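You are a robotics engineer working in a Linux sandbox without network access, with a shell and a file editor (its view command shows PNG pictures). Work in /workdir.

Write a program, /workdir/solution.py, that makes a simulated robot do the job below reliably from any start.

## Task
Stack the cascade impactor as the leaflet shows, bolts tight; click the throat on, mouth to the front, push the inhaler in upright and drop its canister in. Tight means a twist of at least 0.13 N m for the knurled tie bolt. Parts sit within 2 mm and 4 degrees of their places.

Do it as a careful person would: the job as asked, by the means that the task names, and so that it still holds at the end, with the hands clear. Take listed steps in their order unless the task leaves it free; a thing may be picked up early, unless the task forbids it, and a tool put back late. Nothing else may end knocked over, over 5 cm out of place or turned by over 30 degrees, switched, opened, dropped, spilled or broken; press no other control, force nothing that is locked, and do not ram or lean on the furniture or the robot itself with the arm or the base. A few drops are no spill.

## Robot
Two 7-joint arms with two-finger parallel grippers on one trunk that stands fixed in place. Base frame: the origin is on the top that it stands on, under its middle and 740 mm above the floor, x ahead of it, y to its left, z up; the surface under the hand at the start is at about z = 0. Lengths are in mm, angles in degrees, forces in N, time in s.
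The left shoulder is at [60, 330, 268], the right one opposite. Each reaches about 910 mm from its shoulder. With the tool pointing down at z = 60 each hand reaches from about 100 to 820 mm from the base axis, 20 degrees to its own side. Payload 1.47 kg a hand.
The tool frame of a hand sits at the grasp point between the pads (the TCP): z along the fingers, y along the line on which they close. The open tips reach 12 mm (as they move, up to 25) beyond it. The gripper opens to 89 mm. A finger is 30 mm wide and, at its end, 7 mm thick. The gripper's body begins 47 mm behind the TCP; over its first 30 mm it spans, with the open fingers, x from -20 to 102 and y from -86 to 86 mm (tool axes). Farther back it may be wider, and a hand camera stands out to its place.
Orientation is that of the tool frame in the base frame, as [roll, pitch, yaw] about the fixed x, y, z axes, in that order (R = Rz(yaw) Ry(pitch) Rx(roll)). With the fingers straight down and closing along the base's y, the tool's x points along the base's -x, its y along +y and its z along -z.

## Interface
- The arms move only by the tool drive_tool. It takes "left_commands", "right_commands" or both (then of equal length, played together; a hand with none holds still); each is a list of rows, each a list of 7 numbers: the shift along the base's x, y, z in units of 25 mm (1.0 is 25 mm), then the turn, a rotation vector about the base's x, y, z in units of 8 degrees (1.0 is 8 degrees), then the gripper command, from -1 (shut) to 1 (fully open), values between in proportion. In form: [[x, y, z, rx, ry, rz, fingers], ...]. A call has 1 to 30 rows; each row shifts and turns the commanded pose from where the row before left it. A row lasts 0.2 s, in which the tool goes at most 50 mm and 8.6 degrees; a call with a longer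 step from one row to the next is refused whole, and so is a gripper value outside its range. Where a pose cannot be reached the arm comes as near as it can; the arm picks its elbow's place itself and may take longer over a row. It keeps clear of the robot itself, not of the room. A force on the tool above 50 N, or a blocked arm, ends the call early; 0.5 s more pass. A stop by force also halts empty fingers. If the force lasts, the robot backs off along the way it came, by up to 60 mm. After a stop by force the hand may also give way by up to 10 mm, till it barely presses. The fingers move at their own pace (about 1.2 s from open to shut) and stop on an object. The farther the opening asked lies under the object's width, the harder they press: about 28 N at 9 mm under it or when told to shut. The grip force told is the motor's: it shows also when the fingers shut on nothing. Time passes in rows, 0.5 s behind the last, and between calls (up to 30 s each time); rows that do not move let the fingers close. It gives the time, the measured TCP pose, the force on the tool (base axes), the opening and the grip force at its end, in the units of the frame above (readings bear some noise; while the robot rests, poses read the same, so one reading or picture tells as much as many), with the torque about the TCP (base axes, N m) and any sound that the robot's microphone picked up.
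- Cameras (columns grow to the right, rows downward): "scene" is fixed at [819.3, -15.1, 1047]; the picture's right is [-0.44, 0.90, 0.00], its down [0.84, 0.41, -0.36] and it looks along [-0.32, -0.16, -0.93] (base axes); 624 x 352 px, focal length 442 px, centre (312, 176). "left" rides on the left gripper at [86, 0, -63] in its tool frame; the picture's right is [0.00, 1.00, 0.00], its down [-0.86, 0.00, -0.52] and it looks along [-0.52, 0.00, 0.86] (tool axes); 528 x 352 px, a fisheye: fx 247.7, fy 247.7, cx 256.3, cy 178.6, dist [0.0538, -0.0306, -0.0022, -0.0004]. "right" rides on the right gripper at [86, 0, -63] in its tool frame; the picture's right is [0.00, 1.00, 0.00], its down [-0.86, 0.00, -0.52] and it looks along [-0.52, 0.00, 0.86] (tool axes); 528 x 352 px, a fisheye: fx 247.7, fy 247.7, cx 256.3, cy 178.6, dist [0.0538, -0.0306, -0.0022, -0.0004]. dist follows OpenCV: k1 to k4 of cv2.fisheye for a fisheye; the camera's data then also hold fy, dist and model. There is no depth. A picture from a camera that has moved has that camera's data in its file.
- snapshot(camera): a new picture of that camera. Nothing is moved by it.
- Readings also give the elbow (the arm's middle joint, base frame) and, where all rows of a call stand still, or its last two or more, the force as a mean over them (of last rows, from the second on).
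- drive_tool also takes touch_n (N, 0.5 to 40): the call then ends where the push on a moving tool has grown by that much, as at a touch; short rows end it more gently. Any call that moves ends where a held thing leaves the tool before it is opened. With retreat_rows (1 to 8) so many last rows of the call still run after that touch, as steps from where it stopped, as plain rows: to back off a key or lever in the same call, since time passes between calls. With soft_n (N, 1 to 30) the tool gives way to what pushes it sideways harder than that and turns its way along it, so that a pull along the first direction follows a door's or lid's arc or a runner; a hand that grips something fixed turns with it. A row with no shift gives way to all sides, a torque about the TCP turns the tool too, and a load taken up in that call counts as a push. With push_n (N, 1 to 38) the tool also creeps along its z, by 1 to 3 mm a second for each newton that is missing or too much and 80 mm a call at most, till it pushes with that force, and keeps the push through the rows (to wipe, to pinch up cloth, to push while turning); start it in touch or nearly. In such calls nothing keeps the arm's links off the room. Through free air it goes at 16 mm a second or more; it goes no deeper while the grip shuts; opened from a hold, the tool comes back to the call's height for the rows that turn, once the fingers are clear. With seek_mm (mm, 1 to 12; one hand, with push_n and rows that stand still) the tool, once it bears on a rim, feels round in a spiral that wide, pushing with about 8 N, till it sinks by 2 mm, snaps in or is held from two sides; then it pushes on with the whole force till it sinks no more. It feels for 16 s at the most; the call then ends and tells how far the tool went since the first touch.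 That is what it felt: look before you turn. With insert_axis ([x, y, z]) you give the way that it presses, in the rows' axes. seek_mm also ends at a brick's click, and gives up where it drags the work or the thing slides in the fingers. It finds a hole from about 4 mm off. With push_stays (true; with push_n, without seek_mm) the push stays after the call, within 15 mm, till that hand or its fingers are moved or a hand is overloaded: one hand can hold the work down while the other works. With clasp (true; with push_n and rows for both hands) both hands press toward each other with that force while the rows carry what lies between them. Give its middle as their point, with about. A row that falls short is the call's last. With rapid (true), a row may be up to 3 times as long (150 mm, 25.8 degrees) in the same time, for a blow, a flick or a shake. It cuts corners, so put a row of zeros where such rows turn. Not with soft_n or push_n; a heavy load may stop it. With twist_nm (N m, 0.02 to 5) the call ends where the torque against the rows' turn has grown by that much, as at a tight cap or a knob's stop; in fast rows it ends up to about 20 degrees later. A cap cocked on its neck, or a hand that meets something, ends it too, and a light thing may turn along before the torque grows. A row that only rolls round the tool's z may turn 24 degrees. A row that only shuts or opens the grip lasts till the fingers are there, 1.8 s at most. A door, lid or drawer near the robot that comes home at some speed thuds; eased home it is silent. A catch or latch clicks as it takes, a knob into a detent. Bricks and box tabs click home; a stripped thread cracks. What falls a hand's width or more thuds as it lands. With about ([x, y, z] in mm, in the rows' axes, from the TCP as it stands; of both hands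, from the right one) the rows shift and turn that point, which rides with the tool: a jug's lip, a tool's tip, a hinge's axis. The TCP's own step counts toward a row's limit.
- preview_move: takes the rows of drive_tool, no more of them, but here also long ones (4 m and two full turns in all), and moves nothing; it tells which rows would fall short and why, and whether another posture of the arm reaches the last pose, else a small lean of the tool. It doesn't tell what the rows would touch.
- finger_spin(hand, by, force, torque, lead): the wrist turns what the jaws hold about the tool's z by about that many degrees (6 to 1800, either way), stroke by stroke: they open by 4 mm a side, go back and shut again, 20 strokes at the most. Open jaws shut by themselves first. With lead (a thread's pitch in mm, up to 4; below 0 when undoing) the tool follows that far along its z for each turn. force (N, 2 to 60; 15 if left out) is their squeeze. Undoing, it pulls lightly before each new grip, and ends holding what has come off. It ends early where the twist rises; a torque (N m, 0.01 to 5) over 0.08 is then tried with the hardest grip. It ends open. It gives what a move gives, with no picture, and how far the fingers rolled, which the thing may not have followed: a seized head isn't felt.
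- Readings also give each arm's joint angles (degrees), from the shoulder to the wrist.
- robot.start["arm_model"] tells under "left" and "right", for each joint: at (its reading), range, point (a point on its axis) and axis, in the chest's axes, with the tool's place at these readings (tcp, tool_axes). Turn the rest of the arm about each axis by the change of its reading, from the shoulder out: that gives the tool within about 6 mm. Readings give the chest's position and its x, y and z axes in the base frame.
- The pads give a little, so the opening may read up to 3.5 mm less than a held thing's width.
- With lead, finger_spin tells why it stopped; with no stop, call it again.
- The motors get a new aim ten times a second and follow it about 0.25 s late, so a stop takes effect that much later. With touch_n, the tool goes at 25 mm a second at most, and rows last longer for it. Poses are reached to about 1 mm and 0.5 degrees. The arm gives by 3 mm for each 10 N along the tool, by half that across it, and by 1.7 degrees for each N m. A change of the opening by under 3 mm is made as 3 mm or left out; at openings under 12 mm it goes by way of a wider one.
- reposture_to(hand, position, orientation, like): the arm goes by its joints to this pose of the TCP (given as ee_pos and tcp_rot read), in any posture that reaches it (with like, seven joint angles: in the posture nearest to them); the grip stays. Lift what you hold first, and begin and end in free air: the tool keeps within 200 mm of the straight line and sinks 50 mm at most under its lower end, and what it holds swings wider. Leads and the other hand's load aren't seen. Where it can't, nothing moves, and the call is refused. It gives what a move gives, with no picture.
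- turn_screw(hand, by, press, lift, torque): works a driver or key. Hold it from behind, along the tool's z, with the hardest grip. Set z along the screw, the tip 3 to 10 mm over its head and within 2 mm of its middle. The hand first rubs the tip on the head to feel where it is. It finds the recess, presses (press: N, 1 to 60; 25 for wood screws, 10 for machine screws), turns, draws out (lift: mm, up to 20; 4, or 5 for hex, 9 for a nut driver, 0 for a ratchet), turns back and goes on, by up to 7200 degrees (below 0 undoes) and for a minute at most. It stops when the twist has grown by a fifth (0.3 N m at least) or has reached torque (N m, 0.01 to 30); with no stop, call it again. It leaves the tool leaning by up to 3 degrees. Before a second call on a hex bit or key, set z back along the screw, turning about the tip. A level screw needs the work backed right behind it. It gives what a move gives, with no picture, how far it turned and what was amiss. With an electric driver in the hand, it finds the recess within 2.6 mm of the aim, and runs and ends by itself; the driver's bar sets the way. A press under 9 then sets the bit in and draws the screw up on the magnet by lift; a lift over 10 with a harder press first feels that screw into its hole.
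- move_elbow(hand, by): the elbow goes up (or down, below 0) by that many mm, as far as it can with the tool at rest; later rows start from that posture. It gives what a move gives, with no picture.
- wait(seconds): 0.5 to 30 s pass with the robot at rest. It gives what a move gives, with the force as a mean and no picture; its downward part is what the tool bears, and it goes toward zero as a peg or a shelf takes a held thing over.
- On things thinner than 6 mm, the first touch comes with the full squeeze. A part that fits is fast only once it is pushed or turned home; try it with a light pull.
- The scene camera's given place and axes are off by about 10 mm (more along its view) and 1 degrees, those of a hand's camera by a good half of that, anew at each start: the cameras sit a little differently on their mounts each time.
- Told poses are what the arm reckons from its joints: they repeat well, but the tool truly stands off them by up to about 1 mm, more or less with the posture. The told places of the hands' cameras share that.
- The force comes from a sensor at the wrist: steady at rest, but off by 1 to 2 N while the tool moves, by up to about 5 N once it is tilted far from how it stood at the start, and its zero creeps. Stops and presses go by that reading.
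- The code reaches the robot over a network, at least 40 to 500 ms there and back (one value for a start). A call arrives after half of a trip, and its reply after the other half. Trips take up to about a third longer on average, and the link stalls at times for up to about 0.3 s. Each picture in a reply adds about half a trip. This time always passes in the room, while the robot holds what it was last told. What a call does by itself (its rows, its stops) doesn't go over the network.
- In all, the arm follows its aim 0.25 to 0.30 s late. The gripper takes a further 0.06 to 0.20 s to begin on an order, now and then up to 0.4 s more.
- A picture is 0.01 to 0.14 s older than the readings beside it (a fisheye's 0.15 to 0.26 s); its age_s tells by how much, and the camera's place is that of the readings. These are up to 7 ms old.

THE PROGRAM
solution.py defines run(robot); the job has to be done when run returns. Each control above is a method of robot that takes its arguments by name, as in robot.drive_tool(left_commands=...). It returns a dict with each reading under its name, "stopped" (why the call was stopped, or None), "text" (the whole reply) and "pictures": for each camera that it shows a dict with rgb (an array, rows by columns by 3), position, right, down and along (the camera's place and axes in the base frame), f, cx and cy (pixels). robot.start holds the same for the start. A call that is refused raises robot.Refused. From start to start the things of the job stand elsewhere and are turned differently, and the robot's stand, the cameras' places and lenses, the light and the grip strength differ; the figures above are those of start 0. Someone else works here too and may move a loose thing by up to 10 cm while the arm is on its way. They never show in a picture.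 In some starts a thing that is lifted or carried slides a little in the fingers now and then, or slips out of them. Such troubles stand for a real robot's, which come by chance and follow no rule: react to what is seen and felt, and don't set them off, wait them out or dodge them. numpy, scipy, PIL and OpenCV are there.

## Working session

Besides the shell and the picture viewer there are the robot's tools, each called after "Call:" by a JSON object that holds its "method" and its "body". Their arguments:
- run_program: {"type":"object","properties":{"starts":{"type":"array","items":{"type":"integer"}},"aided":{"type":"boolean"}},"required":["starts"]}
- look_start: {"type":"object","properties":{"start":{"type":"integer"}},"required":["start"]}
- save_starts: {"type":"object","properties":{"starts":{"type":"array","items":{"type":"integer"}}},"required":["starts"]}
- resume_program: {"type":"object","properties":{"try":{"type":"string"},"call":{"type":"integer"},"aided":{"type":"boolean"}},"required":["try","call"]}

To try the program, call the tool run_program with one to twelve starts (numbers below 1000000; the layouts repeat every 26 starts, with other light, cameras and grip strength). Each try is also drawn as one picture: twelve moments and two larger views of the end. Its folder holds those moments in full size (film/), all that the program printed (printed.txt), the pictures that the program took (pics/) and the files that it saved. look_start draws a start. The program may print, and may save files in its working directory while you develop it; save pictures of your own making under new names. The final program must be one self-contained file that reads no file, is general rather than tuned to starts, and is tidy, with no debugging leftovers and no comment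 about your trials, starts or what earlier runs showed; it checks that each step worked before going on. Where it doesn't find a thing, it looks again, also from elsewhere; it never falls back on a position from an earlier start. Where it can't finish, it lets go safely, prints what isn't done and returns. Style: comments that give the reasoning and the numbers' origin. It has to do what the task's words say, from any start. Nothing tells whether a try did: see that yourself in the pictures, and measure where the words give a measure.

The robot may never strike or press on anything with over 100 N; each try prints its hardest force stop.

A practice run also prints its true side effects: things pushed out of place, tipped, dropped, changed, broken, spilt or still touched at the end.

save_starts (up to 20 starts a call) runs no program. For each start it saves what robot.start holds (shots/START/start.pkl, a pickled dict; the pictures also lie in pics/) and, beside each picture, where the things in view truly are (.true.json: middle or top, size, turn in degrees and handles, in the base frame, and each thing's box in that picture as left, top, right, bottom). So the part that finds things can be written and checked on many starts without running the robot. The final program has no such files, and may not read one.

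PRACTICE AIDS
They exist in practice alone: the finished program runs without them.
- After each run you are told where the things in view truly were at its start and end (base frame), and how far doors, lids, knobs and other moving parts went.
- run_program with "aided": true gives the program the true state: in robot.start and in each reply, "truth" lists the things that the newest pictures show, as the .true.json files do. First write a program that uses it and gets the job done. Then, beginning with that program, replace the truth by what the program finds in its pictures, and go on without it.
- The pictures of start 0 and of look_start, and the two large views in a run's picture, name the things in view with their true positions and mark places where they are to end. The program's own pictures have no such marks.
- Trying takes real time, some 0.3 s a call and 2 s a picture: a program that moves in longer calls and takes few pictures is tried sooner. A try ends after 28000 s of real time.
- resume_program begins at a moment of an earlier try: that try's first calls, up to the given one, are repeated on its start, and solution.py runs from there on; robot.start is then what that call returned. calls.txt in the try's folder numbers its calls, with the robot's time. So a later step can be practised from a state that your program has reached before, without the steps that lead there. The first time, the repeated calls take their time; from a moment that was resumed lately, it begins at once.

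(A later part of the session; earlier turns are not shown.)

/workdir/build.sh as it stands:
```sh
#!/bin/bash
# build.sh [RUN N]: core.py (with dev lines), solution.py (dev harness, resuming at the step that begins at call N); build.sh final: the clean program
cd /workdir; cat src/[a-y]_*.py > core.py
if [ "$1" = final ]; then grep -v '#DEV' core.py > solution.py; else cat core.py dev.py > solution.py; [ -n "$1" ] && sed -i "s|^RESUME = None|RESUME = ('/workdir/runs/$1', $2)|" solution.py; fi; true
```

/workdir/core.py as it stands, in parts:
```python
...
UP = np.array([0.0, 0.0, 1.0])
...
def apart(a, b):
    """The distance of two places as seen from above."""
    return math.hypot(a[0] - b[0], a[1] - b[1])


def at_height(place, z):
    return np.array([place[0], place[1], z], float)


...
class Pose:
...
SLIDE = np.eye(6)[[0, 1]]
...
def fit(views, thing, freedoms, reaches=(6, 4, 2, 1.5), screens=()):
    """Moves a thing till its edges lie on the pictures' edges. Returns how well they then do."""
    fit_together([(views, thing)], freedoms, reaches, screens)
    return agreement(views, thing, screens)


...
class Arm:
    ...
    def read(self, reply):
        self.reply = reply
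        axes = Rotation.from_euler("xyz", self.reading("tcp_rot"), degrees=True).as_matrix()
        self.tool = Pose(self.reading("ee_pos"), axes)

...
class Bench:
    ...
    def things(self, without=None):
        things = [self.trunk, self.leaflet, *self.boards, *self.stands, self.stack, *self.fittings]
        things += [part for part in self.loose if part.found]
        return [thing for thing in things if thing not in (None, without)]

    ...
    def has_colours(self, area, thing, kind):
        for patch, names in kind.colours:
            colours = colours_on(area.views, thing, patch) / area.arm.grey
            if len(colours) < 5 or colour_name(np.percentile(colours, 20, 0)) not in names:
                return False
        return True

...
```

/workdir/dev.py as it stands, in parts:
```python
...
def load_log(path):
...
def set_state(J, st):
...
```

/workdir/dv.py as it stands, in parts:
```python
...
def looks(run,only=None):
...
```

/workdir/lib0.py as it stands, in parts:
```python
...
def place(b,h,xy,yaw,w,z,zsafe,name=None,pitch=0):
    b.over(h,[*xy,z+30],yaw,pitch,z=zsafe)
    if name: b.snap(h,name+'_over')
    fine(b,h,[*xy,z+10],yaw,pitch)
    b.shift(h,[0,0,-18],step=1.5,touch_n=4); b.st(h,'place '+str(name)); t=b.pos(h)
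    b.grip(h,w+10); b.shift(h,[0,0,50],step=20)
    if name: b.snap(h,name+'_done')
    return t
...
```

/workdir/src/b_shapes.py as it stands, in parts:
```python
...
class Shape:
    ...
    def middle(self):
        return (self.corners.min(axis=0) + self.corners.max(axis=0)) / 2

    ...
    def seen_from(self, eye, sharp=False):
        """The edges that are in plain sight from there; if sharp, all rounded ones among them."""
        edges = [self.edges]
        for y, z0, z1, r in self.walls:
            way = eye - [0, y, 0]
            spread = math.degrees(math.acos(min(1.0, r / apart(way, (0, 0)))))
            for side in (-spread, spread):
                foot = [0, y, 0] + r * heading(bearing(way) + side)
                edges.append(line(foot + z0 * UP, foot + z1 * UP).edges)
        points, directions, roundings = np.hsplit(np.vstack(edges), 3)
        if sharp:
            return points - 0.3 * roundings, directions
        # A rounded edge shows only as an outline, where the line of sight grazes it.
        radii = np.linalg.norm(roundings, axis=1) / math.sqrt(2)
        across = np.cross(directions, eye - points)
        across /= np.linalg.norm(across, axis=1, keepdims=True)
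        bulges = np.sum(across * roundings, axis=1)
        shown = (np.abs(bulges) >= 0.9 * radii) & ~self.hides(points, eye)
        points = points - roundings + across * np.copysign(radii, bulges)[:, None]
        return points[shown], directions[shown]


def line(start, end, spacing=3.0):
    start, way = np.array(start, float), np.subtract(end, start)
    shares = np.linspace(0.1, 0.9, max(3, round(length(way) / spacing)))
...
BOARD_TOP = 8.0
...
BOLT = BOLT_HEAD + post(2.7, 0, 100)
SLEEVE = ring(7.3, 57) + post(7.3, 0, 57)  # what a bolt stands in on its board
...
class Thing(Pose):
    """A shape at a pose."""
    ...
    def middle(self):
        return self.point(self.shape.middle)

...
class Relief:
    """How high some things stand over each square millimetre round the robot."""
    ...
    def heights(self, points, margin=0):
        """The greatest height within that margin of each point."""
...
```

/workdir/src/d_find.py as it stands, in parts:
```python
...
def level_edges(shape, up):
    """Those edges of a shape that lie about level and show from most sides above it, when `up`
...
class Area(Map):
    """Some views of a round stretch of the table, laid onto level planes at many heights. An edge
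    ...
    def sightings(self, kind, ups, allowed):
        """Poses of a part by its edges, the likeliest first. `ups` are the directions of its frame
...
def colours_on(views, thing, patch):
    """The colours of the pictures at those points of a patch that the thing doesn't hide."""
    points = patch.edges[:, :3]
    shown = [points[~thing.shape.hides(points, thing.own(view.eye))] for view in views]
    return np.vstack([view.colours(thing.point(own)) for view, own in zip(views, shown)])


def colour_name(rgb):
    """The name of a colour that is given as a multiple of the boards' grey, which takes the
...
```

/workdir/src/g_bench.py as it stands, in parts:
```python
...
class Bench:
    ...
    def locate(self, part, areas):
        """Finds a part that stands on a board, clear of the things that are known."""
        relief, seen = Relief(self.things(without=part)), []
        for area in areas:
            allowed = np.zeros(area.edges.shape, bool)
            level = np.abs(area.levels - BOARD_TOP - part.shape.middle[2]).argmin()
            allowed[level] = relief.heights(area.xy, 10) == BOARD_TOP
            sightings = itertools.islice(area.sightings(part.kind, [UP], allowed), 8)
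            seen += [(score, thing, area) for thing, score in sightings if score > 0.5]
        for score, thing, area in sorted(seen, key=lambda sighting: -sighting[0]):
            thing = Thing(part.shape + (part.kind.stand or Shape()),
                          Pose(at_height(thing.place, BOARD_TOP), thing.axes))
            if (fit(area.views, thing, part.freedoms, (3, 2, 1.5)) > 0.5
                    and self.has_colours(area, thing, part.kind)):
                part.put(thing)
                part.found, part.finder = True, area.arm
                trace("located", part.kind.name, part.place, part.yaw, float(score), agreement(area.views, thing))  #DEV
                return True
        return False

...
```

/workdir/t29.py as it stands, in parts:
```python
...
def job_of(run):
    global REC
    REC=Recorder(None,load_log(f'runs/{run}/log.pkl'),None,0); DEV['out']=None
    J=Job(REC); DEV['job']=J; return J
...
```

```bash
cd /workdir; ./build.sh; ls runs | tail -30; for d in runs/*; do [ -f $d/states.pkl ] && echo -n "$d "; done; echo; cat > t30.py <<'E'
exec(open('t29.py').read().split("if __name__")[0])
run=sys.argv[1]
J=job_of(run); st=load_log(f'runs/{run}/states.pkl')[1][3]; set_state(J,st)
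V=[v for v in looks(run,range(1,40)).values() if v.step=='find the parts' and v.tool.place[2]>220]
areas=[Area(arm,[v for v in V if v.side==arm.side],board.place,170,1) for arm,board in zip(J.arms,J.boards)]
print([b.place for b in J.bolts])
for b in J.bolts: b.found=False
J.stands=[]
part=J.bolts[0]
relief=Relief(J.things())
for area in areas:
    allowed = np.zeros(area.edges.shape, bool)
    level = np.abs(area.levels - BOARD_TOP - part.shape.middle[2]).argmin()
    allowed[level] = relief.heights(area.xy, 10) == BOARD_TOP
    for thing,score in itertools.islice(area.sightings(part.kind,[UP],allowed),5):
        t=Thing(BOLT+SLEEVE,Pose(at_height(thing.place,8),thing.axes))
        a=fit(area.views,t,SLIDE,(3,2,1.5))
        print(area.arm.side,thing.place,round(score,2),t.place,round(a,2),J.has_colours(area,t,part.kind),[colour_name(np.percentile(colours_on(area.views,t,p)/area.arm.grey,20,0)) for p,_ in part.kind.colours])
print(len(level_edges(BOLT,UP)[0]), level_edges(BOLT,UP)[0][:,2].round())
E
python3 t30.py 024_start11
```

```text
019_start0
019_start11
019_start2
019_start6
020_start11
021_start0
021_start11
021_start2
021_start6
022_start0
023_start11
024_start0
024_start11
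024_start2
024_start6
025_start0
026_start0
027_start0
028_start0
029_start0
030_start101
030_start102
030_start103
030_start104
031_start101
031_start102
031_start103
031_start105
032_start101
033_start101
runs/024_start11 runs/024_start2 runs/024_start6 runs/025_start0 runs/026_start0 runs/027_start0 runs/029_start0 runs/030_start101 runs/030_start102 runs/030_start103 runs/030_start104 runs/031_start101 runs/031_start102 runs/031_start103 runs/031_start105 
[array([109.74, 108.74,   8.  ]), array([66.34, 67.33,  8.  ])]
left [109.24 107.09   7.9 ] 0.68 [109.74 108.74   8.  ] 0.91 True ['grey']
left [67.24 67.09  7.9 ] 0.38 [66.34 67.35  8.  ] 0.93 True ['grey']
right [ 527.31 -261.92    7.9 ] 0.5 [ 527.66 -261.74    8.  ] 0.23 False ['pale']
right [ 490.31 -303.92    7.9 ] 0.4 [ 491.   -302.82    8.  ] 0.23 False ['pale']
right [ 533.31 -340.92    7.9 ] 0.39 [ 534.63 -340.29    8.  ] 0.26 False ['pale']
24 [60. 60. 60. 60. 60. 60. 60. 60. 60. 60. 60. 60. 60. 60. 60. 60. 60. 60. 60. 46. 46. 46. 46. 46.]<string>:231: RuntimeWarning: divide by zero encountered in scalar divide
```

```bash
cd /workdir; python3 - <<'E'
import re
p='src/b_shapes.py'; s=open(p).read()
s=s.replace("math.acos(min(1.0, r / apart(way, (0, 0))))","math.acos(r / max(r, apart(way, (0, 0))))")
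s=s.replace("directions[shown]\n\n\n\nclass Relief","directions[shown]\n\n\nclass Relief")
open(p,'w').write(s)
p='src/g_bench.py'; s=open(p).read()
s=s.replace("for thing, score in sightings if score > 0.5]","for thing, score in sightings]")
s=s.replace("""part.freedoms, (3, 2, 1.5)) > 0.5
""","""part.freedoms, (3, 2, 1.5)) > 0.55
""")
open(p,'w').write(s)
E
./build.sh; python3 t29.py 024_start11 024_start2 030_start104 2>&1 | tail -20
```

```text
024_start11 leaflet [ 408.31 -427.92    0.  ] 36.0 0.80655646 [ 404. -430.    0.] 36.0 0.8422625
0.85/0.90 0.84/0.89 0.87/0.92 0.89/0.86 0.88/0.88 0.91/0.95 0.85/0.82 0.91/0.92 0.79/0.90 0.68/0.91 0.38/0.93 0.89/0.93 0.96/0.79 0.96/0.86 0.95/0.86 0.94/0.81 0.94/0.93 0.93/0.84 9.3
[0.   0.   0.   0.   0.01 0.   0.01 0.46 0.01 0.   0.02 0.08 0.   0.   0.   0.   0.   0.  ]
[0 0] plan filter left toll 0 take 2 goal 0 total 2 lean 0 0 roll -2 7 36 [385.23 -95.27  20.  ] tilt 0 0
[0 0] plan purple stage right toll 0 take 9 goal 0 total 9 lean 0 0 roll -4 -37 53.50 [385.23 -95.27  20.  ] tilt 0 0
0.2306525707244873
024_start2 leaflet [ 359.   -358.05    0.  ] -2.999999999999986 0.808777 [ 336. -370.    0.] -2.999999999999986 0.83295137
0.87/0.80 0.87/0.85 0.89/0.83 0.89/0.78 0.89/0.78 0.93/0.82 0.79/0.71 0.83/0.82 0.78/0.82 0.72/0.76 0.60/0.83 0.92/0.80 0.96/0.80 0.95/0.72 0.94/0.74 0.94/0.72 0.94/0.68 0.92/0.68 8.5
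[0.   0.01 0.   0.   0.02 0.   0.01 0.53 0.26 0.03 0.   0.33 0.   0.01 0.   0.   0.05 0.05]
Traceback (most recent call last):
  File "/workdir/t29.py", line 9, in <module>
    J=job_of(run); st=load_log(f'runs/{run}/states.pkl')[1][3]; set_state(J,st)
                      ~~~~~~~~~~~~~~~~~~~~~~~~~~~~~~~~~~^^^
IndexError: list index out of range
```

Call:
{"method": "run_program", "body": {"starts": [107,108,109,111]}}

```text
start 107: the program ran to its end; ended at 133 s after 69 calls; force stops 0; side effects: none; picture: runs/034_start107/film.png
truly, at the start (base frame, mm): impactor base middle [535.0, -103.0, 26.0], turned 73.0 degrees; black filter cassette middle [610.0, 189.0, 14.0], turned 97.0 degrees; purple impactor stage middle [446.0, -426.0, 19.0], turned 90.0 degrees; collection cup middle [617.0, 122.0, 14.0], turned 97.0 degrees; blue impactor stage middle [533.0, -426.0, 19.0], turned 90.0 degrees; collection cup middle [625.0, 54.0, 14.0], turned 97.0 degrees; green impactor stage middle [446.0, -340.0, 19.0], turned 90.0 degrees; collection cup middle [620.0, -255.0, 14.0], turned 90.0 degrees; yellow impactor stage middle [533.0, -254.0, 19.0], turned 90.0 degrees; collection cup middle [620.0, -340.0, 14.0], turned 90.0 degrees; orange impactor stage middle [446.0, -254.0, 19.0], turned 90.0 degrees; collection cup middle [620.0, -425.0, 14.0], turned 90.0 degrees; red impactor stage middle [533.0, -340.0, 19.0], turned 90.0 degrees; inlet cone middle [449.0, 70.0, 26.0], turned 97.0 degrees; test inhaler middle [548.0, 58.0, 36.0], turned 97.0 degrees; test canister middle [540.0, 155.0, 36.0], turned 97.0 degrees
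truly, at the end (base frame, mm): impactor base middle [535.0, -103.0, 26.0], turned 73.0 degrees; black filter cassette middle [546.0, -106.0, 26.0], turned 20.0 degrees; purple impactor stage middle [446.0, -426.0, 19.0], turned 90.0 degrees; collection cup middle [617.0, 122.0, 14.0], turned 97.0 degrees; blue impactor stage middle [533.0, -426.0, 19.0], turned 90.0 degrees; collection cup middle [625.0, 54.0, 14.0], turned 97.0 degrees; green impactor stage middle [446.0, -340.0, 19.0], turned 90.0 degrees; collection cup middle [620.0, -255.0, 14.0], turned 90.0 degrees; yellow impactor stage middle [533.0, -254.0, 19.0], turned 90.0 degrees; collection cup middle [620.0, -340.0, 14.0], turned 90.0 degrees; orange impactor stage middle [446.0, -254.0, 19.0], turned 90.0 degrees; collection cup middle [620.0, -425.0, 14.0], turned 90.0 degrees; red impactor stage middle [533.0, -340.0, 19.0], turned 90.0 degrees; inlet cone middle [449.0, 70.0, 26.0], turned 97.0 degrees; test inhaler middle [548.0, 58.0, 36.0], turned 97.0 degrees; test canister middle [540.0, 155.0, 36.0], turned 97.0 degrees
Stopped: the purple stage was not found.
Not done: stack the purple stage
calls 69 real 239 cpu 22

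start 108: the program ran to its end; ended at 144 s after 67 calls; force stops 0; side effects: none; picture: runs/034_start108/film.png
truly, at the start (base frame, mm): impactor base middle [517.0, -95.0, 26.0], turned 91.0 degrees; black filter cassette middle [596.0, 201.0, 14.0], turned 100.0 degrees; purple impactor stage middle [453.0, -434.0, 19.0], turned 93.0 degrees; collection cup middle [608.0, 134.0, 14.0], turned 100.0 degrees; blue impactor stage middle [540.0, -428.0, 19.0], turned 93.0 degrees; collection cup middle [620.0, 68.0, 14.0], turned 100.0 degrees; green impactor stage middle [448.0, -348.0, 19.0], turned 93.0 degrees; collection cup middle [617.0, -252.0, 14.0], turned 93.0 degrees; yellow impactor stage middle [530.0, -257.0, 19.0], turned 93.0 degrees; collection cup middle [622.0, -337.0, 14.0], turned 93.0 degrees; orange impactor stage middle [443.0, -262.0, 19.0], turned 93.0 degrees; collection cup middle [627.0, -422.0, 14.0], turned 93.0 degrees; red impactor stage middle [535.0, -343.0, 19.0], turned 93.0 degrees; inlet cone middle [444.0, 72.0, 26.0], turned 100.0 degrees; test inhaler middle [542.0, 67.0, 36.0], turned 100.0 degrees; test canister middle [529.0, 163.0, 36.0], turned 100.0 degrees
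truly, at the end (base frame, mm): impactor base middle [517.0, -95.0, 26.0], turned 91.0 degrees; black filter cassette middle [527.0, -96.0, 26.0], turned 42.0 degrees; purple impactor stage middle [453.0, -434.0, 19.0], turned 93.0 degrees; collection cup middle [608.0, 134.0, 14.0], turned 100.0 degrees; blue impactor stage middle [540.0, -428.0, 19.0], turned 93.0 degrees; collection cup middle [620.0, 68.0, 14.0], turned 100.0 degrees; green impactor stage middle [448.0, -348.0, 19.0], turned 93.0 degrees; collection cup middle [617.0, -252.0, 14.0], turned 93.0 degrees; yellow impactor stage middle [530.0, -257.0, 19.0], turned 93.0 degrees; collection cup middle [622.0, -337.0, 14.0], turned 93.0 degrees; orange impactor stage middle [443.0, -262.0, 19.0], turned 93.0 degrees; collection cup middle [627.0, -422.0, 14.0], turned 93.0 degrees; red impactor stage middle [535.0, -343.0, 19.0], turned 93.0 degrees; inlet cone middle [444.0, 72.0, 26.0], turned 100.0 degrees; test inhaler middle [542.0, 67.0, 36.0], turned 100.0 degrees; test canister middle [529.0, 163.0, 36.0], turned 100.0 degrees
Stopped: the purple stage was not found.
Not done: stack the purple stage
calls 67 real 263 cpu 24

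start 109: the program ran to its end; ended at 398 s after 235 calls; force stops 0; side effects: none; picture: runs/034_start109/film.png
truly, at the start (base frame, mm): impactor base middle [536.0, -112.0, 26.0], turned 91.0 degrees; black filter cassette middle [619.0, 182.0, 14.0], turned 92.0 degrees; purple impactor stage middle [442.0, -439.0, 19.0], turned 92.0 degrees; collection cup middle [622.0, 114.0, 14.0], turned 92.0 degrees; blue impactor stage middle [529.0, -436.0, 19.0], turned 92.0 degrees; collection cup middle [624.0, 46.0, 14.0], turned 92.0 degrees; green impactor stage middle [439.0, -353.0, 19.0], turned 92.0 degrees; collection cup middle [610.0, -262.0, 14.0], turned 92.0 degrees; yellow impactor stage middle [523.0, -264.0, 19.0], turned 92.0 degrees; collection cup middle [613.0, -347.0, 14.0], turned 92.0 degrees; orange impactor stage middle [436.0, -267.0, 19.0], turned 92.0 degrees; collection cup middle [616.0, -432.0, 14.0], turned 92.0 degrees; red impactor stage middle [526.0, -350.0, 19.0], turned 92.0 degrees; inlet cone middle [450.0, 76.0, 26.0], turned 92.0 degrees; test inhaler middle [547.0, 56.0, 36.0], turned 92.0 degrees; test canister middle [547.0, 153.0, 36.0], turned 92.0 degrees
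truly, at the end (base frame, mm): impactor base middle [536.0, -112.0, 26.0], turned 91.0 degrees; purple impactor stage middle [548.0, -112.0, 31.0], turned 167.0 degrees; collection cup middle [622.0, 114.0, 14.0], turned 92.0 degrees; blue impactor stage middle [548.0, -112.0, 49.0], turned 167.0 degrees; collection cup middle [546.0, -113.0, 98.0], turned 48.0 degrees; green impactor stage middle [547.0, -113.0, 67.0], turned 122.0 degrees; yellow impactor stage middle [547.0, -113.0, 85.0], turned 108.0 degrees; orange impactor stage middle [436.0, -267.0, 19.0], turned 92.0 degrees; red impactor stage middle [526.0, -350.0, 19.0], turned 92.0 degrees; inlet cone middle [450.0, 76.0, 26.0], turned 92.0 degrees; test inhaler middle [547.0, 56.0, 36.0], turned 92.0 degrees; test canister middle [547.0, 153.0, 36.0], turned 92.0 degrees; knurled tie bolt middle [427.0, 235.0, 68.0], turned 92.0 degrees; knurled tie bolt middle [487.0, 237.0, 68.0], turned 92.0 degrees; throat middle [440.0, 173.0, 36.0], turned 92.0 degrees; stage board middle [523.0, -350.0, 4.0], turned 92.0 degrees
Stopped: the cup was not found.
Not done: put a cup under the orange stage
calls 235 real 807 cpu 25

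start 111: the program ran to its end; ended at 80 s after 39 calls; force stops 0; side effects: none; picture: runs/034_start111/film.png
truly, at the start (base frame, mm): impactor base middle [493.0, -105.0, 26.0], turned 102.0 degrees; black filter cassette middle [628.0, 191.0, 14.0], turned 93.0 degrees; purple impactor stage middle [427.0, -427.0, 19.0], turned 85.0 degrees; collection cup middle [632.0, 123.0, 14.0], turned 93.0 degrees; blue impactor stage middle [513.0, -435.0, 19.0], turned 85.0 degrees; collection cup middle [635.0, 56.0, 14.0], turned 93.0 degrees; green impactor stage middle [434.0, -342.0, 19.0], turned 85.0 degrees; collection cup middle [615.0, -272.0, 14.0], turned 85.0 degrees; yellow impactor stage middle [528.0, -264.0, 19.0], turned 85.0 degrees; collection cup middle [607.0, -357.0, 14.0], turned 85.0 degrees; orange impactor stage middle [442.0, -256.0, 19.0], turned 85.0 degrees; collection cup middle [600.0, -442.0, 14.0], turned 85.0 degrees; red impactor stage middle [521.0, -349.0, 19.0], turned 85.0 degrees; inlet cone middle [461.0, 82.0, 26.0], turned 93.0 degrees; test inhaler middle [558.0, 65.0, 36.0], turned 93.0 degrees; test canister middle [557.0, 162.0, 36.0], turned 93.0 degrees
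truly, at the end (base frame, mm): impactor base middle [493.0, -105.0, 26.0], turned 102.0 degrees; black filter cassette middle [628.0, 191.0, 14.0], turned 93.0 degrees; purple impactor stage middle [427.0, -427.0, 19.0], turned 85.0 degrees; collection cup middle [632.0, 123.0, 14.0], turned 93.0 degrees; blue impactor stage middle [513.0, -435.0, 19.0], turned 85.0 degrees; collection cup middle [635.0, 56.0, 14.0], turned 93.0 degrees; green impactor stage middle [434.0, -342.0, 19.0], turned 85.0 degrees; collection cup middle [615.0, -272.0, 14.0], turned 85.0 degrees; yellow impactor stage middle [528.0, -264.0, 19.0], turned 85.0 degrees; collection cup middle [607.0, -357.0, 14.0], turned 85.0 degrees; orange impactor stage middle [442.0, -256.0, 19.0], turned 85.0 degrees; collection cup middle [600.0, -442.0, 14.0], turned 85.0 degrees; red impactor stage middle [521.0, -349.0, 19.0], turned 85.0 degrees; inlet cone middle [461.0, 82.0, 26.0], turned 93.0 degrees; test inhaler middle [558.0, 65.0, 36.0], turned 93.0 degrees; test canister middle [557.0, 162.0, 36.0], turned 93.0 degrees
Stopped: the purple stage was not found.
Not done: find the parts
calls 39 real 150 cpu 14
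```

```bash
cd /workdir; for s in 107 108 111; do echo == $s; cut -c1-200 runs/034_start$s/trace.txt | grep -v '^  \|^Trace' | head -60; done
```

```text
== 107
[0 0] STEP find the parts
[0 0] large [0.8  0.56 0.81 0.88]
[12 25]    elbow left [ 23.  43.  31.  69. -21.  74. -78.] [ 29.  41.  22.  69. -15.  73. -81.] None
[17 33] calibrated left [-6.11 -4.65  4.54 -0.79 -0.65 -0.49] [0.77 0.77 0.77 0.77 0.77 0.77 0.77] [ 545.12 -105.91    0.  ] -16.92
[17 33]    then [-4.75 -6.01  3.16 -1.04 -1.1   0.11] [ 545.01 -106.45    0.  ] [ 544.81 -105.73    0.  ]
[17 33] leaflet [ 344. -326.    0.] 0.00 [ 318. -368.    0.] -3.00 0.69
[33 71]    elbow right [-16.  29.  46. 111. -27.  50. -71.] [  6.  23.  21. 112. -10.  47. -82.] None
[34 71] calibrated right [ 1.96 -3.52 -2.33 -0.44  0.28  0.76] [0.77 0.77 0.77 0.77 0.78 0.77 0.78] [ 545.75 -105.39    0.  ] -16.83
[34 71]    then [ 7.35 -3.24 -2.2  -0.39 -1.36  2.95] [ 546.46 -105.43    0.  ] [ 545.57 -105.55    0.  ]
[34 71] leaflet [ 344. -326.    0.] 0.00 [ 330. -316.    0.] -3.00 0.79
[34 71] located purple stage [ 442.11 -420.17    8.  ] 0.00 0.79 0.85
[34 71] located blue stage [ 529.25 -424.61    8.  ] 0.00 0.84 0.86
[34 71] located green stage [ 446.32 -333.91    8.  ] 0.00 0.83 0.83
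[34 71] located yellow stage [ 537.04 -252.41    8.  ] 0.00 0.88 0.69
[34 71] located orange stage [ 449.59 -248.64    8.  ] 0.00 0.87 0.75
[34 71] located red stage [ 533.55 -338.15    8.  ] 0.00 0.89 0.81
[34 71] located cone [448.71  70.54   8.  ] 5.58 0.72 0.74
[34 71] located throat [421.49 166.04   8.  ] 6.52 0.76 0.87
[34 71] located inhaler [554.3   57.55   8.  ] 5.63 0.80 0.80
[34 71] located bolt [414.84 229.29   8.  ] 0.00 0.77 0.90
[34 71] located bolt [475.08 235.51   8.  ] 0.00 0.70 0.89
[34 71] located canister [541.22 155.55   8.  ] 0.00 0.84 0.67
[34 71] located filter [611.22 189.08   8.  ] 0.00 0.91 0.78
[34 71] located cup [ 616.27 -428.08    8.  ] 0.00 0.94 0.75
[34 71] located cup [ 620.88 -342.34    8.  ] 0.00 0.93 0.81
[34 71] located cup [618.29 121.44   8.  ] 0.00 0.92 0.71
[34 71] located cup [ 624.81 -257.21    8.  ] 0.00 0.90 0.70
[34 71] located cup [625.24  53.92   8.  ] 0.00 0.89 0.72
[34 71] STEP put the filter on the base
[34 71] plan filter left toll 0 take 2 goal 0 total 2 lean 0 0 roll 14 -35 36 [ 545.75 -105.39   20.  ] tilt 0 0
[37 91]    see filter [ 0.45 -0.31  0.  ] 0.00 1.00
[39 93]    see filter [-1.13 -1.06  0.  ] 0.00 0.96
[44 98]    gripped 35.70 28.10 [-0.54 -0.01  0.3 ]
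[45 98]    see filter [ 0.1  -1.06  0.  ] 0.00 0.87
[48 104]    see filter [-0.01  0.14 -0.  ] 0.00 0.95
[48 104]    stack [ 543.89 -107.82] -17.47 0.90
[52 106]    see filter [-0.08 -0.02  0.  ] 0.00 0.97
[52 106]    stack [ 544.43 -107.44] -17.38 0.81
[58 113]    stop stopped in row 3 (left hand): touch None 35.70
[58 113]    felt [ 0.45 -0.14  0.57] [ 0.5 -0.3  0.5]
[61 116]    stack [ 544.18 -107.01] -17.63 0.81
[61 116]    see filter [1.15 0.84 0.  ] 0.00 0.80
[61 116]    seated [ 1.3  -0.58 -0.  ]
[61 116] STEP stack the purple stage
[61 116] plan purple stage right toll 0 take 9 goal 0 total 9 lean 0 0 roll -2 18 53.50 [ 544.18 -107.01   20.  ] tilt 0 0
[65 126]    see purple stage [ 1.65 -2.72  0.  ] 0.00 0.50
[65 126] TROUBLE Traceback (most recent call last):
<run_path>.Trouble: the purple stage was not found

== 108
[0 0] STEP find the parts
[0 0] large [0.83 0.71 0.85 0.8 ]
[17 34] calibrated left [-0.14 -3.89 -3.98 -0.11  0.42  0.23] [0.76 0.76 0.76 0.76 0.76 0.76 0.76] [528.49 -94.23   0.  ] 1.01
[17 34]    then [-1.23 -4.02 -4.54 -0.14  0.7  -0.06] [528.44 -94.11   0.  ] [528.46 -94.27   0.  ]
[17 34] leaflet [ 384. -374.    0.] -3.00 [ 346. -360.    0.] 0.00 0.80
[25 60]    elbow right [-68.  21.  78. 103. -22.  74. -92.] [ -47.   10.   50.  103.   -8.   71. -102.] None
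[35 80]    elbow right [-23.  34.  56. 112. -35.  54. -65.] [ -0.  23.  30. 114. -16.  47. -78.] None
[36 80] calibrated right [ 0.45 -3.34 -1.54 -0.   -0.34  0.23] [0.82 0.82 0.81 0.81 0.81 0.81 0.82] [528.14 -95.02   0.  ] 0.93
[36 80]    then [ 4.15 -4.49 -2.1  -0.3  -1.4   2.07] [528.12 -95.09   0.  ] [528.23 -95.21   0.  ]
[36 80] leaflet [ 384. -374.    0.] -3.00 [ 342. -352.    0.] -3.00 0.81
[36 80] located purple stage [ 451.32 -429.86    8.  ] 0.00 0.83 0.91
[36 80] located blue stage [ 538.54 -427.7     8.  ] 0.00 0.89 0.87
[36 80] located green stage [ 449.07 -343.44    8.  ] 0.00 0.88 0.85
[36 80] located yellow stage [ 534.06 -255.41    8.  ] 0.00 0.89 0.79
[36 80] located orange stage [ 446.87 -257.36    8.  ] 0.00 0.86 0.85
[36 80] located red stage [ 536.34 -341.04    8.  ] 0.00 0.93 0.87
[36 80] located cone [444.3   71.78   8.  ] 10.96 0.73 0.71
[36 80] located throat [409.66 163.63   8.  ] 10.58 0.75 0.77
[36 80] located inhaler [551.    68.65   8.  ] 10.01 0.81 0.78
[36 80] located bolt [398.07 225.36   8.  ] 0.00 0.74 0.75
[36 80] located bolt [456.86 236.49   8.  ] 0.00 0.67 0.85
[36 80] located canister [528.53 163.17   8.  ] 0.00 0.91 0.84
[36 80] located filter [595.74 202.02   8.  ] 0.00 0.97 0.84
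[36 80] located cup [ 623.58 -338.96    8.  ] 0.00 0.96 0.83
[36 80] located cup [608.27 134.99   8.  ] 0.00 0.96 0.76
[36 80] located cup [ 625.74 -424.2     8.  ] 0.00 0.95 0.84
[36 80] located cup [621.46  68.28   8.  ] 0.00 0.95 0.73
[36 80] located cup [ 621.58 -253.85    8.  ] 0.00 0.95 0.83
[36 80] STEP put the filter on the base
[36 80] plan filter left toll 0 take 2 goal 0 total 2 lean 0 0 roll 13 -17 36 [528.14 -95.02  20.  ] tilt 0 0
[39 102]    see filter [-0.54 -0.08  0.  ] 0.00 0.89
[41 104]    see filter [0.21 0.33 0.  ] 0.00 0.82
[45 109]    gripped 35.20 27.30 [-0.11 -0.06  0.3 ]
[46 109]    see filter [-0.69 -0.67  0.  ] 0.00 0.85
[49 115]    see filter [ 0.04  0.02 -0.  ] 0.00 0.77
[49 115]    stack [528.4  -94.49] 1.47 0.77
[54 122]    stop stopped in row 3 (left hand): touch None 35.20
[55 123]    settled [-0.81  1.98  0.9 ] tool [-2.15 -0.49  3.2 ] [-0.12 -0.19 -0.  ] [ 0.5  0.9 -0.1]
[58 126]    stack [528.44 -94.64] 1.38 0.77
[58 126]    see filter [ 0.22 -0.35  0.  ] 0.00 0.89
[58 126]    seated [-0.19 -0.37 -0.  ]
[58 126] STEP stack the purple stage
[58 126] plan purple stage right toll 0 take 9 goal 0 total 9 lean 0 0 roll -1 35 53.50 [528.44 -94.64  20.  ] tilt 0 0
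[61 136]    see purple stage [ 1.58 -0.2   0.  ] 0.00 0.50
[63 138]    see purple stage [ 0.33 -0.15  0.  ] 0.00 0.47
[63 138] TROUBLE Traceback (most recent call last):
<run_path>.Trouble: the purple stage was not found

== 111
[0 0] STEP find the parts
[0 0] large [0.83 0.65 1.01 0.84]
[12 26]    elbow left [ 19.  36.  38.  83. -22.  69. -76.] [ 27.  33.  26.  83. -14.  68. -81.] None
[17 33] calibrated left [ 1.9  -1.41 -1.5  -0.18 -0.31  0.67] [0.79 0.79 0.78 0.79 0.79 0.79 0.78] [ 501.89 -104.15    0.  ] 11.89
[17 33]    then [ 0.52 -2.05 -1.64 -0.33  0.14 -0.25] [ 501.79 -103.79    0.  ] [ 501.95 -103.97    0.  ]
[17 33] leaflet [ 328. -374.    0.] -3.00 [ 338. -376.    0.] 0.00 0.78
[35 70] calibrated right [-0.84 -4.7  -0.74 -0.14 -0.1   0.18] [0.77 0.77 0.77 0.76 0.77 0.78 0.77] [ 503.89 -104.23    0.  ] 11.57
[35 70]    then [-2.62 -3.84 -1.24  0.11  0.45 -0.15] [ 503.49 -103.87    0.  ] [ 504.   -104.34    0.  ]
[35 70] leaflet [ 328. -374.    0.] -3.00 [ 338. -372.    0.] 0.00 0.76
[35 70] TROUBLE Traceback (most recent call last):
<run_path>.Trouble: the purple stage was not found
```

```bash
cd /workdir; cut -c1-200 runs/034_start109/trace.txt | grep -v '^  \|^Trace' | sed -n '26,400p'
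```

```text
[35 85] located cup [621.7  112.84   8.  ] 0.00 0.94 0.92
[35 85] located cup [ 613.55 -349.71    8.  ] 0.00 0.94 0.91
[35 85] located cup [ 611.68 -264.64    8.  ] 0.00 0.93 0.89
[35 85] located cup [ 615.35 -434.81    8.  ] 0.00 0.92 0.88
[35 85] STEP put the filter on the base
[35 85] plan filter left toll 0 take 2 goal 0 total 2 lean 0 0 roll -15 -17 36 [ 547.2  -113.26   20.  ] tilt 0 0
[38 108]    see filter [-0.1   0.44  0.  ] 0.00 1.00
[40 109]    see filter [-0.29  0.58  0.  ] 0.00 0.89
[44 115]    gripped 35.70 28.00 [ 0.13 -0.22 -0.2 ]
[45 115]    see filter [-0.47 -0.72  0.  ] 0.00 0.90
[47 121]    see filter [-0.11  0.    0.  ] 0.00 0.78
[47 121]    stack [ 546.99 -112.6 ] 1.37 0.97
[52 128]    stop stopped in row 3 (left hand): touch None 35.70
[53 130]    settled [-0.09  0.7   0.06] tool [-0.48  0.18  2.9 ] [0. 0. 0.] [-0.8  1.4  3.7]
[56 133]    stack [ 546.68 -113.1 ] 1.18 0.87
[56 133]    see filter [ 0.01 -0.63  0.  ] 0.00 0.85
[56 133]    seated [-0.31 -0.55 -0.  ]
[56 133] STEP stack the purple stage
[56 133] plan purple stage right toll 0 take 9 goal 0 total 9 lean 0 0 roll 1 37 53.50 [ 546.68 -113.1    20.  ] tilt 0 0
[59 145]    elbow right [ 69. -15. -86. 142. -23.  41.  16.] [ 67. -11. -84. 142. -17.  40.  12.] None
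[60 145]    see purple stage [ 1.41 -0.67  0.  ] 0.00 0.89
[62 146]    see purple stage [-0.05  0.34  0.  ] 0.00 0.85
[67 154]    gripped 53.70 27.50 [ 0.01 -0.93  0.04]
[68 154]    see purple stage [-0.24 -1.09  0.  ] 0.00 0.84
[70 161]    elbow right [ 149.  -43. -116.  109.  -45.   59.   -8.] [ 166.  -29. -138.  111.  -25.   49.  -20.] None
[72 162]    see purple stage [-0.03  0.06  0.  ] 0.00 0.84
[72 162]    stack [ 548.22 -113.01] 0.75 0.87
[78 171]    stop stopped in row 3 (right hand): touch None 53.70
[78 171]    felt [-0.37  0.57  0.95] [-0.3  0.9  0.5]
[81 174]    stack [ 547.74 -112.29] 0.67 0.83
[81 174]    see purple stage [-0.5 -0.2  0. ] 0.00 0.85
[81 174]    seated [ 0.07 -0.54 -0.  ]
[81 174] STEP put a cup under the blue stage
[81 174] plan cup right toll 0 take 9 goal 0 total 9 lean 0 0 roll -4 37 36 [ 547.74 -112.29   38.  ] tilt 0 0
[83 180]    elbow right [ 141.  -31. -147.  103.  -20.   53.   17.] [ 149.  -29. -157.  103.  -14.   51.   13.] None
[84 180]    see cup [0.78 1.49 0.  ] 0.00 1.00
[86 182]    see cup [-1.05 -0.43  0.  ] 0.00 0.82
[89 186]    gripped 35.70 28.30 [0.82 1.05 0.2 ]
[90 186]    see cup [0.6  0.56 0.  ] 0.00 0.85
[92 193]    elbow right [ 156.  -35. -125.  110.  -35.   54.  -13.] [ 168.  -28. -140.  111.  -23.   49.  -21.] None
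[94 194]    see cup [-0.1  -0.23  0.  ] 0.00 0.77
[94 194]    stack [ 548.1 -112.8] 0.84 0.84
[99 202]    stop stopped in row 3 (right hand): touch None 35.70
[99 202]    felt [ 0.17  0.24 -0.08] [-0.5 -0.2  0.5]
[102 205]    stack [ 547.69 -112.27] 0.57 0.90
[102 205]    see cup [-0.13 -0.5   0.  ] 0.00 0.91
[102 205]    seated [ 0.45 -0.25 -0.  ]
[102 205] STEP stack the blue stage
[102 205] plan blue stage right toll 0 take 9 goal 0 total 9 lean 0 0 roll -2 37 53.50 [ 547.69 -112.27   38.  ] tilt 0 0
[104 209]    see blue stage [1.43 0.81 0.  ] 0.00 0.86
[106 211]    see blue stage [-0.22  0.19  0.  ] 0.00 0.85
[109 217]    gripped 53.70 27.50 [-0.66  0.56  0.34]
[110 217]    see blue stage [-0.25  0.1   0.  ] 0.00 0.89
[112 224]    elbow right [ 157.  -34. -128.  110.  -34.   52.  -14.] [ 170.  -28. -142.  112.  -22.   48.  -21.] None
[114 225]    see blue stage [-0.    0.09  0.  ] 0.00 0.89
[114 225]    stack [ 548.   -112.61] 0.56 0.82
[119 232]    stop stopped in row 3 (right hand): touch None 53.70
[119 232]    felt [ 0.36 -0.32  0.3 ] [-0.7 -0.1  0.4]
[122 235]    stack [ 547.97 -112.17] 0.53 0.84
[122 235]    see blue stage [-0.54 -0.78  0.  ] 0.00 0.84
[122 235]    seated [ 0.62 -0.72 -0.  ]
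[122 235] STEP put a cup under the green stage
[122 235] plan cup right toll 0 take 2 goal 0 total 2 lean 0 0 roll -28 6 36 [ 547.97 -112.17   56.  ] tilt 0 0
[124 241]    elbow right [ 146.  -30. -144.  106.  -22.   51.   42.] [ 154.  -27. -153.  106.  -15.   50.   38.] None
[125 241]    see cup [-0.41  1.64  0.  ] 0.00 0.98
[127 242]    see cup [-0.27  0.44  0.  ] 0.00 0.94
[132 250]    gripped 35.40 27.70 [-0.58  0.03  0.5 ]
[133 250]    see cup [-0.54 -1.02  0.  ] 0.00 0.74
[135 256]    elbow right [ 155.  -33. -124.  109.  -34.   56.   16.] [ 167.  -26. -138.  110.  -22.   52.    9.] None
[136 256]    see cup [0.31 0.11 0.  ] 0.00 0.70
[136 256]    stack [ 547.39 -112.57] 0.35 0.86
[142 265]    stop stopped in row 3 (right hand): touch None 35.40
[142 265]    felt [-0.41  0.51  0.14] [-0.4 -0.2  0.3]
[145 268]    stack [ 547.66 -112.59] 0.30 0.81
[145 268]    see cup [0.42 0.24 0.  ] 0.00 0.79
[145 268]    seated [ 0.    0.48 -0.  ]
[145 268] STEP stack the green stage
[145 268] plan green stage right toll 0 take 9 goal 0 total 9 lean 0 0 roll 4 6 53.50 [ 547.66 -112.59   56.  ] tilt 0 0
[147 272]    see green stage [ 0.56 -0.59  0.  ] 0.00 0.85
[149 273]    see green stage [0.12 0.3  0.  ] 0.00 0.82
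[154 281]    gripped 54.10 26.90 [-0.39  0.89 -0.26]
[155 281]    see green stage [-0.21  0.48  0.  ] 0.00 0.88
[157 288]    elbow right [ 158.  -31. -128.  110.  -31.   53.   15.] [ 173.  -24. -146.  111.  -18.   49.    6.] None
[158 288]    see green stage [-0.13  0.14 -0.  ] 0.00 0.83
[158 288]    stack [ 547.41 -112.46] 0.28 0.84
[164 296]    stop stopped in row 3 (right hand): touch None 54.10
[164 296]    felt [ 0.53 -0.38  0.42] [-0.4  0.   0.6]
[167 299]    stack [ 547.51 -112.43] -0.29 0.80
[167 299]    see green stage [ 0.37 -0.9   0.  ] 0.00 0.86
[167 299]    seated [ 0.77 -0.6  -0.  ]
[167 299] STEP put a cup under the yellow stage
[167 299] plan cup right toll 0 take 2 goal 0 total 2 lean 0 0 roll 23 6 36 [ 547.51 -112.43   74.  ] tilt 0 0
[169 304]    elbow right [ 145.  -35. -132.  105.  -31.   55.   -3.] [ 161.  -28. -151.  106.  -17.   51.  -12.] None
[170 304]    see cup [-1.3   1.27  0.  ] 0.00 1.00
[172 306]    see cup [-0.75  0.16  0.  ] 0.00 0.86
[176 312]    gripped 35.70 27.70 [ 0.06 -1.09  0.1 ]
[177 312]    see cup [ 0.94 -0.83  0.  ] 0.00 0.92
[179 317]    elbow right [ 158.  -28. -128.  109.  -27.   56.   13.] [ 162.  -26. -133.  110.  -23.   55.   10.] None
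[180 317]    see cup [0.02 0.01 0.  ] 0.00 0.89
[180 317]    stack [ 547.66 -112.68] -0.16 0.84
[186 325]    stop stopped in row 3 (right hand): touch None 35.70
[186 325]    felt [0.07 0.59 0.06] [-0.5  0.3  0.7]
[189 328]    stack [ 547.4 -112.8] -0.23 0.84
[189 328]    see cup [0.61 0.25 0.  ] 0.00 0.70
[189 328]    seated [ 0.61  0.25 -0.  ]
[189 328] STEP stack the yellow stage
[189 328] plan yellow stage right toll 0 take 9 goal 0 total 9 lean 0 0 roll 7 6 53.50 [ 547.4 -112.8   74. ] tilt 0 0
[191 332]    see yellow stage [-0.8   0.75  0.  ] 0.00 0.83
[193 334]    see yellow stage [-0.5   0.13  0.  ] 0.00 0.85
[197 340]    gripped 52.70 27.80 [-0.38  0.04  0.64]
[198 340]    see yellow stage [-0.57 -0.23  0.  ] 0.00 0.87
[200 346]    elbow right [ 158.  -29. -128.  109.  -28.   55.   13.] [ 163.  -26. -134.  110.  -23.   54.   10.] None
[201 346]    see yellow stage [ 0.   -0.26 -0.  ] 0.00 0.86
[201 346]    stack [ 547.34 -112.61] -0.09 0.81
[207 354]    stop stopped in row 3 (right hand): touch None 52.70
[207 354]    felt [-0.    0.21  0.67] [-0.4 -0.3  0.5]
[210 357]    stack [ 547.44 -112.78] -0.43 0.81
[210 357]    see yellow stage [0.15 0.13 0.  ] 0.00 0.86
[210 357]    seated [ 0.11  0.17 -0.  ]
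[210 357] STEP put a cup under the orange stage
[210 357] plan cup left toll 0 take 2 goal 0 total 2 lean 0 0 roll 27 -3 36 [ 547.44 -112.78   92.  ] tilt 0 0
[213 366]    see cup [-0.14  0.35  0.  ] 0.00 0.98
[215 368]    see cup [-0.04 -0.08  0.  ] 0.00 0.98
[219 375]    gripped 36.00 27.30 [ 0.56 -0.11  0.9 ]
[220 375]    see cup [ 0.1  -0.78  0.  ] 0.00 0.95
[222 380]    see cup [-0.03  0.06 -0.  ] 0.00 0.92
[222 380]    stack [ 546.71 -112.56] 1.39 0.90
[228 389]    stop stopped in row 4 (left hand): touch None 36.00
[228 389]    felt [ 0.19 -0.36  0.4 ] [ 0.3 -0.1  1. ]
[231 392]    stack [ 546.38 -113.07] 1.76 0.93
[231 392]    see cup [2.26 0.62 0.  ] 0.00 0.64
[231 392]    seated [ 2.04 -1.16 -0.  ]
[231 392] TROUBLE Traceback (most recent call last):
<run_path>.Trouble: the cup was not found
```

```bash
cd /workdir; cat > t31.py <<'E'
exec(open('dv.py').read())
import glob
for run in sys.argv[1:]:
    L=load_log(f'runs/{run}/log.pkl')
    for side in ('left','right'):
        Jn=np.array([r[side+'_joint angles'] for _,_,r in L if side+'_joint angles' in r])
        print(run,side,Jn.min(0).round(),Jn.max(0).round(), 'neg j2 share %.2f'%(Jn[40:,1]<0).mean() if len(Jn)>41 else '')
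E
python3 t31.py 031_start101 031_start102 031_start103 031_start105 024_start11 024_start6 024_start2 034_start109 034_start107; cat rp.py; grep -n "def calibrate" -A32 /tmp/src_033/g_*.py
```

```text
031_start101 left [ -16.  -24.  -13.   53.  -34.    3. -148.] [ 36.  46.  36. 148.   2.  90. 108.] neg j2 share 0.82
031_start101 right [ -22.  -46.  -48.   89.  -29.   27. -139.] [ 72.  33.  48. 146.   2.  88. 137.] neg j2 share 0.24
031_start102 left [ -10.  -19.  -11.   54.  -19.   45. -142.] [ 45.  48.  27. 119.   2.  90. 107.] neg j2 share 0.92
031_start102 right [ -47.  -37.   -7.   89.  -13.   22. -109.] [ 24.  33.  42. 156.  16.  82. 153.] neg j2 share 0.26
031_start103 left [  -5.  -20.  -21.   53.  -23.    4. -141.] [ 49.  46.  28. 142.   5.  89. 124.] neg j2 share 0.87
031_start103 right [ -39.  -21.  -16.   99.  -16.   27. -133.] [ 28.  34.  44. 145.   7.  80. 160.] neg j2 share 0.17
031_start105 left [ -11.  -20.  -22.   52.  -24.   44. -133.] [ 45.  44.  50. 119.   6.  90. 125.] neg j2 share 0.77
031_start105 right [ -13.  -29.  -65.   84.  -25.   26. -161.] [ 74.  31.  47. 150.   6.  87. 125.] neg j2 share 0.34
024_start11 left [  -9.  -47.   -9.   93.  -19.   24. -143.] [ 47.  29.  43. 172.  29.  80. 101.] neg j2 share 0.89
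024_start11 right [ -60.  -29.  -10.   91.  -25.   26. -108.] [ 21.  40.  69. 151.  24.  83. 144.] neg j2 share 0.54
024_start6 left [ -12.  -56.  -60.   80.  -33.   25. -145.] [113.  26.  47. 173.  34.  91. 112.] neg j2 share 0.82
024_start6 right [ -66.  -35.   -6.   86.  -33.   26. -136.] [ 41.  44.  88. 148.  31.  81. 155.] neg j2 share 0.74
024_start2 left [  -8.  -20.  -12.   50.  -30.   32. -150.] [ 38.  44.  42. 144.   2.  93. 108.] neg j2 share 0.73
024_start2 right [ -19.  -55.  -50.   99.  -31.   26. -138.] [ 72.  32.  56. 148.   4.  98. 157.] neg j2 share 0.36
034_start109 left [  22.  -30.  -47.   54.  -22.   45. -139.] [ 52.  50.  30. 118.  18.  85. 110.] neg j2 share 0.86
034_start109 right [  21.  -54. -157.  100.  -45.   27. -138.] [173.  24.   5. 148.  14.  97. 109.] neg j2 share 0.85
034_start107 left [  21.  -24.  -36.   61.  -21.   44. -139.] [ 50.  47.  31. 119.  20.  90. 107.] neg j2 share 0.78
034_start107 right [ -40.  -20.    0.  100.  -27.   39. -108.] [ 11.  29.  46. 143.   7.  80. 162.] neg j2 share 1.00
# pictures of a run with the believed poses drawn in:  [W= H= G=] rp.py RUN n1,n2 zoom ztool|full [nomarks]
exec(open('dv.py').read())
import os
want=[int(x) for x in sys.argv[2].split(',')]; K=float(sys.argv[3]); full=sys.argv[4]=='full'; E=os.environ.get
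ims=[]
for n,v in looks(sys.argv[1],want).items():
    T=[t for t in things_of(v) if full or apart(t.place,v.tool.place)<130]
    im=draw(v,T if len(sys.argv)<=5 else (),K,screens=T,crop=None if full else (v.tool.point([0,0,float(sys.argv[4])]),int(E('W',400)),int(E('H',500))),gain=float(E('G',1.2)))
    cv2.putText(im,str(n),(5,20),0,.7,(255,255,255),2); ims.append(im)
cv2.imwrite('v/a.png',vt.grid(ims,min(2 if full else 4,len(ims))))
97:    def calibrate(self, arm, views, board):
98-        """Corrects the camera's mount till the board and the base stand at one place each in all
99-        the views. Edges can be mistaken at first, so the best of several beginnings is kept."""
100-        rough = [find_plate(views, BOARD, board.place, 60)[0],
101-                 find_plate(views, BASE, self.stack.place, 130)[0]]
102-        results = []
103-        for offset in np.vstack([np.zeros(3), 6 * np.eye(3), -6 * np.eye(3)]):
104-            arm.mount[:] = [*offset, 0, 0, 0]
105-            plates = [Thing(plate.shape, plate.place, plate.yaw) for plate in rough]
106-            fit(views, [(plate, SLIDE_AND_TURN) for plate in plates], (24, 18, 13, 9, 6, 4, 2, 1.5),
107-                mount=arm.mount)
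108-            results.append((sum(agreement(views, plate) for plate in plates) / 2,
109-                            arm.mount.copy(), plates))
110-        score, arm.mount[:], plates = max(results, key=lambda result: result[0])
111-        trace("calibrated", arm.side, arm.mount, np.array([r[0] for r in results]), plates[1].place, plates[1].yaw)  #DEV
112-        if score < 0.5:
113-            raise Trouble(f"the {arm.side} camera's pictures do not fit the board and the base")
114-        board.put(plates[0])
115-        self.stack.put(plates[1])
116-        surface = board.point(lattice(((-115, 115), (-115, 115), (BOARD_TOP, BOARD_TOP)), 20))
117-        arm.grey = np.median(np.vstack([view.colours(surface) for view in views]), axis=0)
118-
119-    def has_colours(self, arm, views, thing, kind):
120-        for patch, names in kind.colours:
121-            colours = colours_on(views, thing, patch)
122-            if len(colours) < 5 or colour_name(np.percentile(colours, 20, 0) / arm.grey) not in names:
123-                return False
124-        return True
125-
126-    def locate(self, part, areas):
127-        """Takes the likeliest sighting that has the part's colours and is not another thing."""
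128-        others = self.things(without=part)
129-        seen = [(score, thing, area) for area in areas for thing, score in area.sightings(part.kind)]
```

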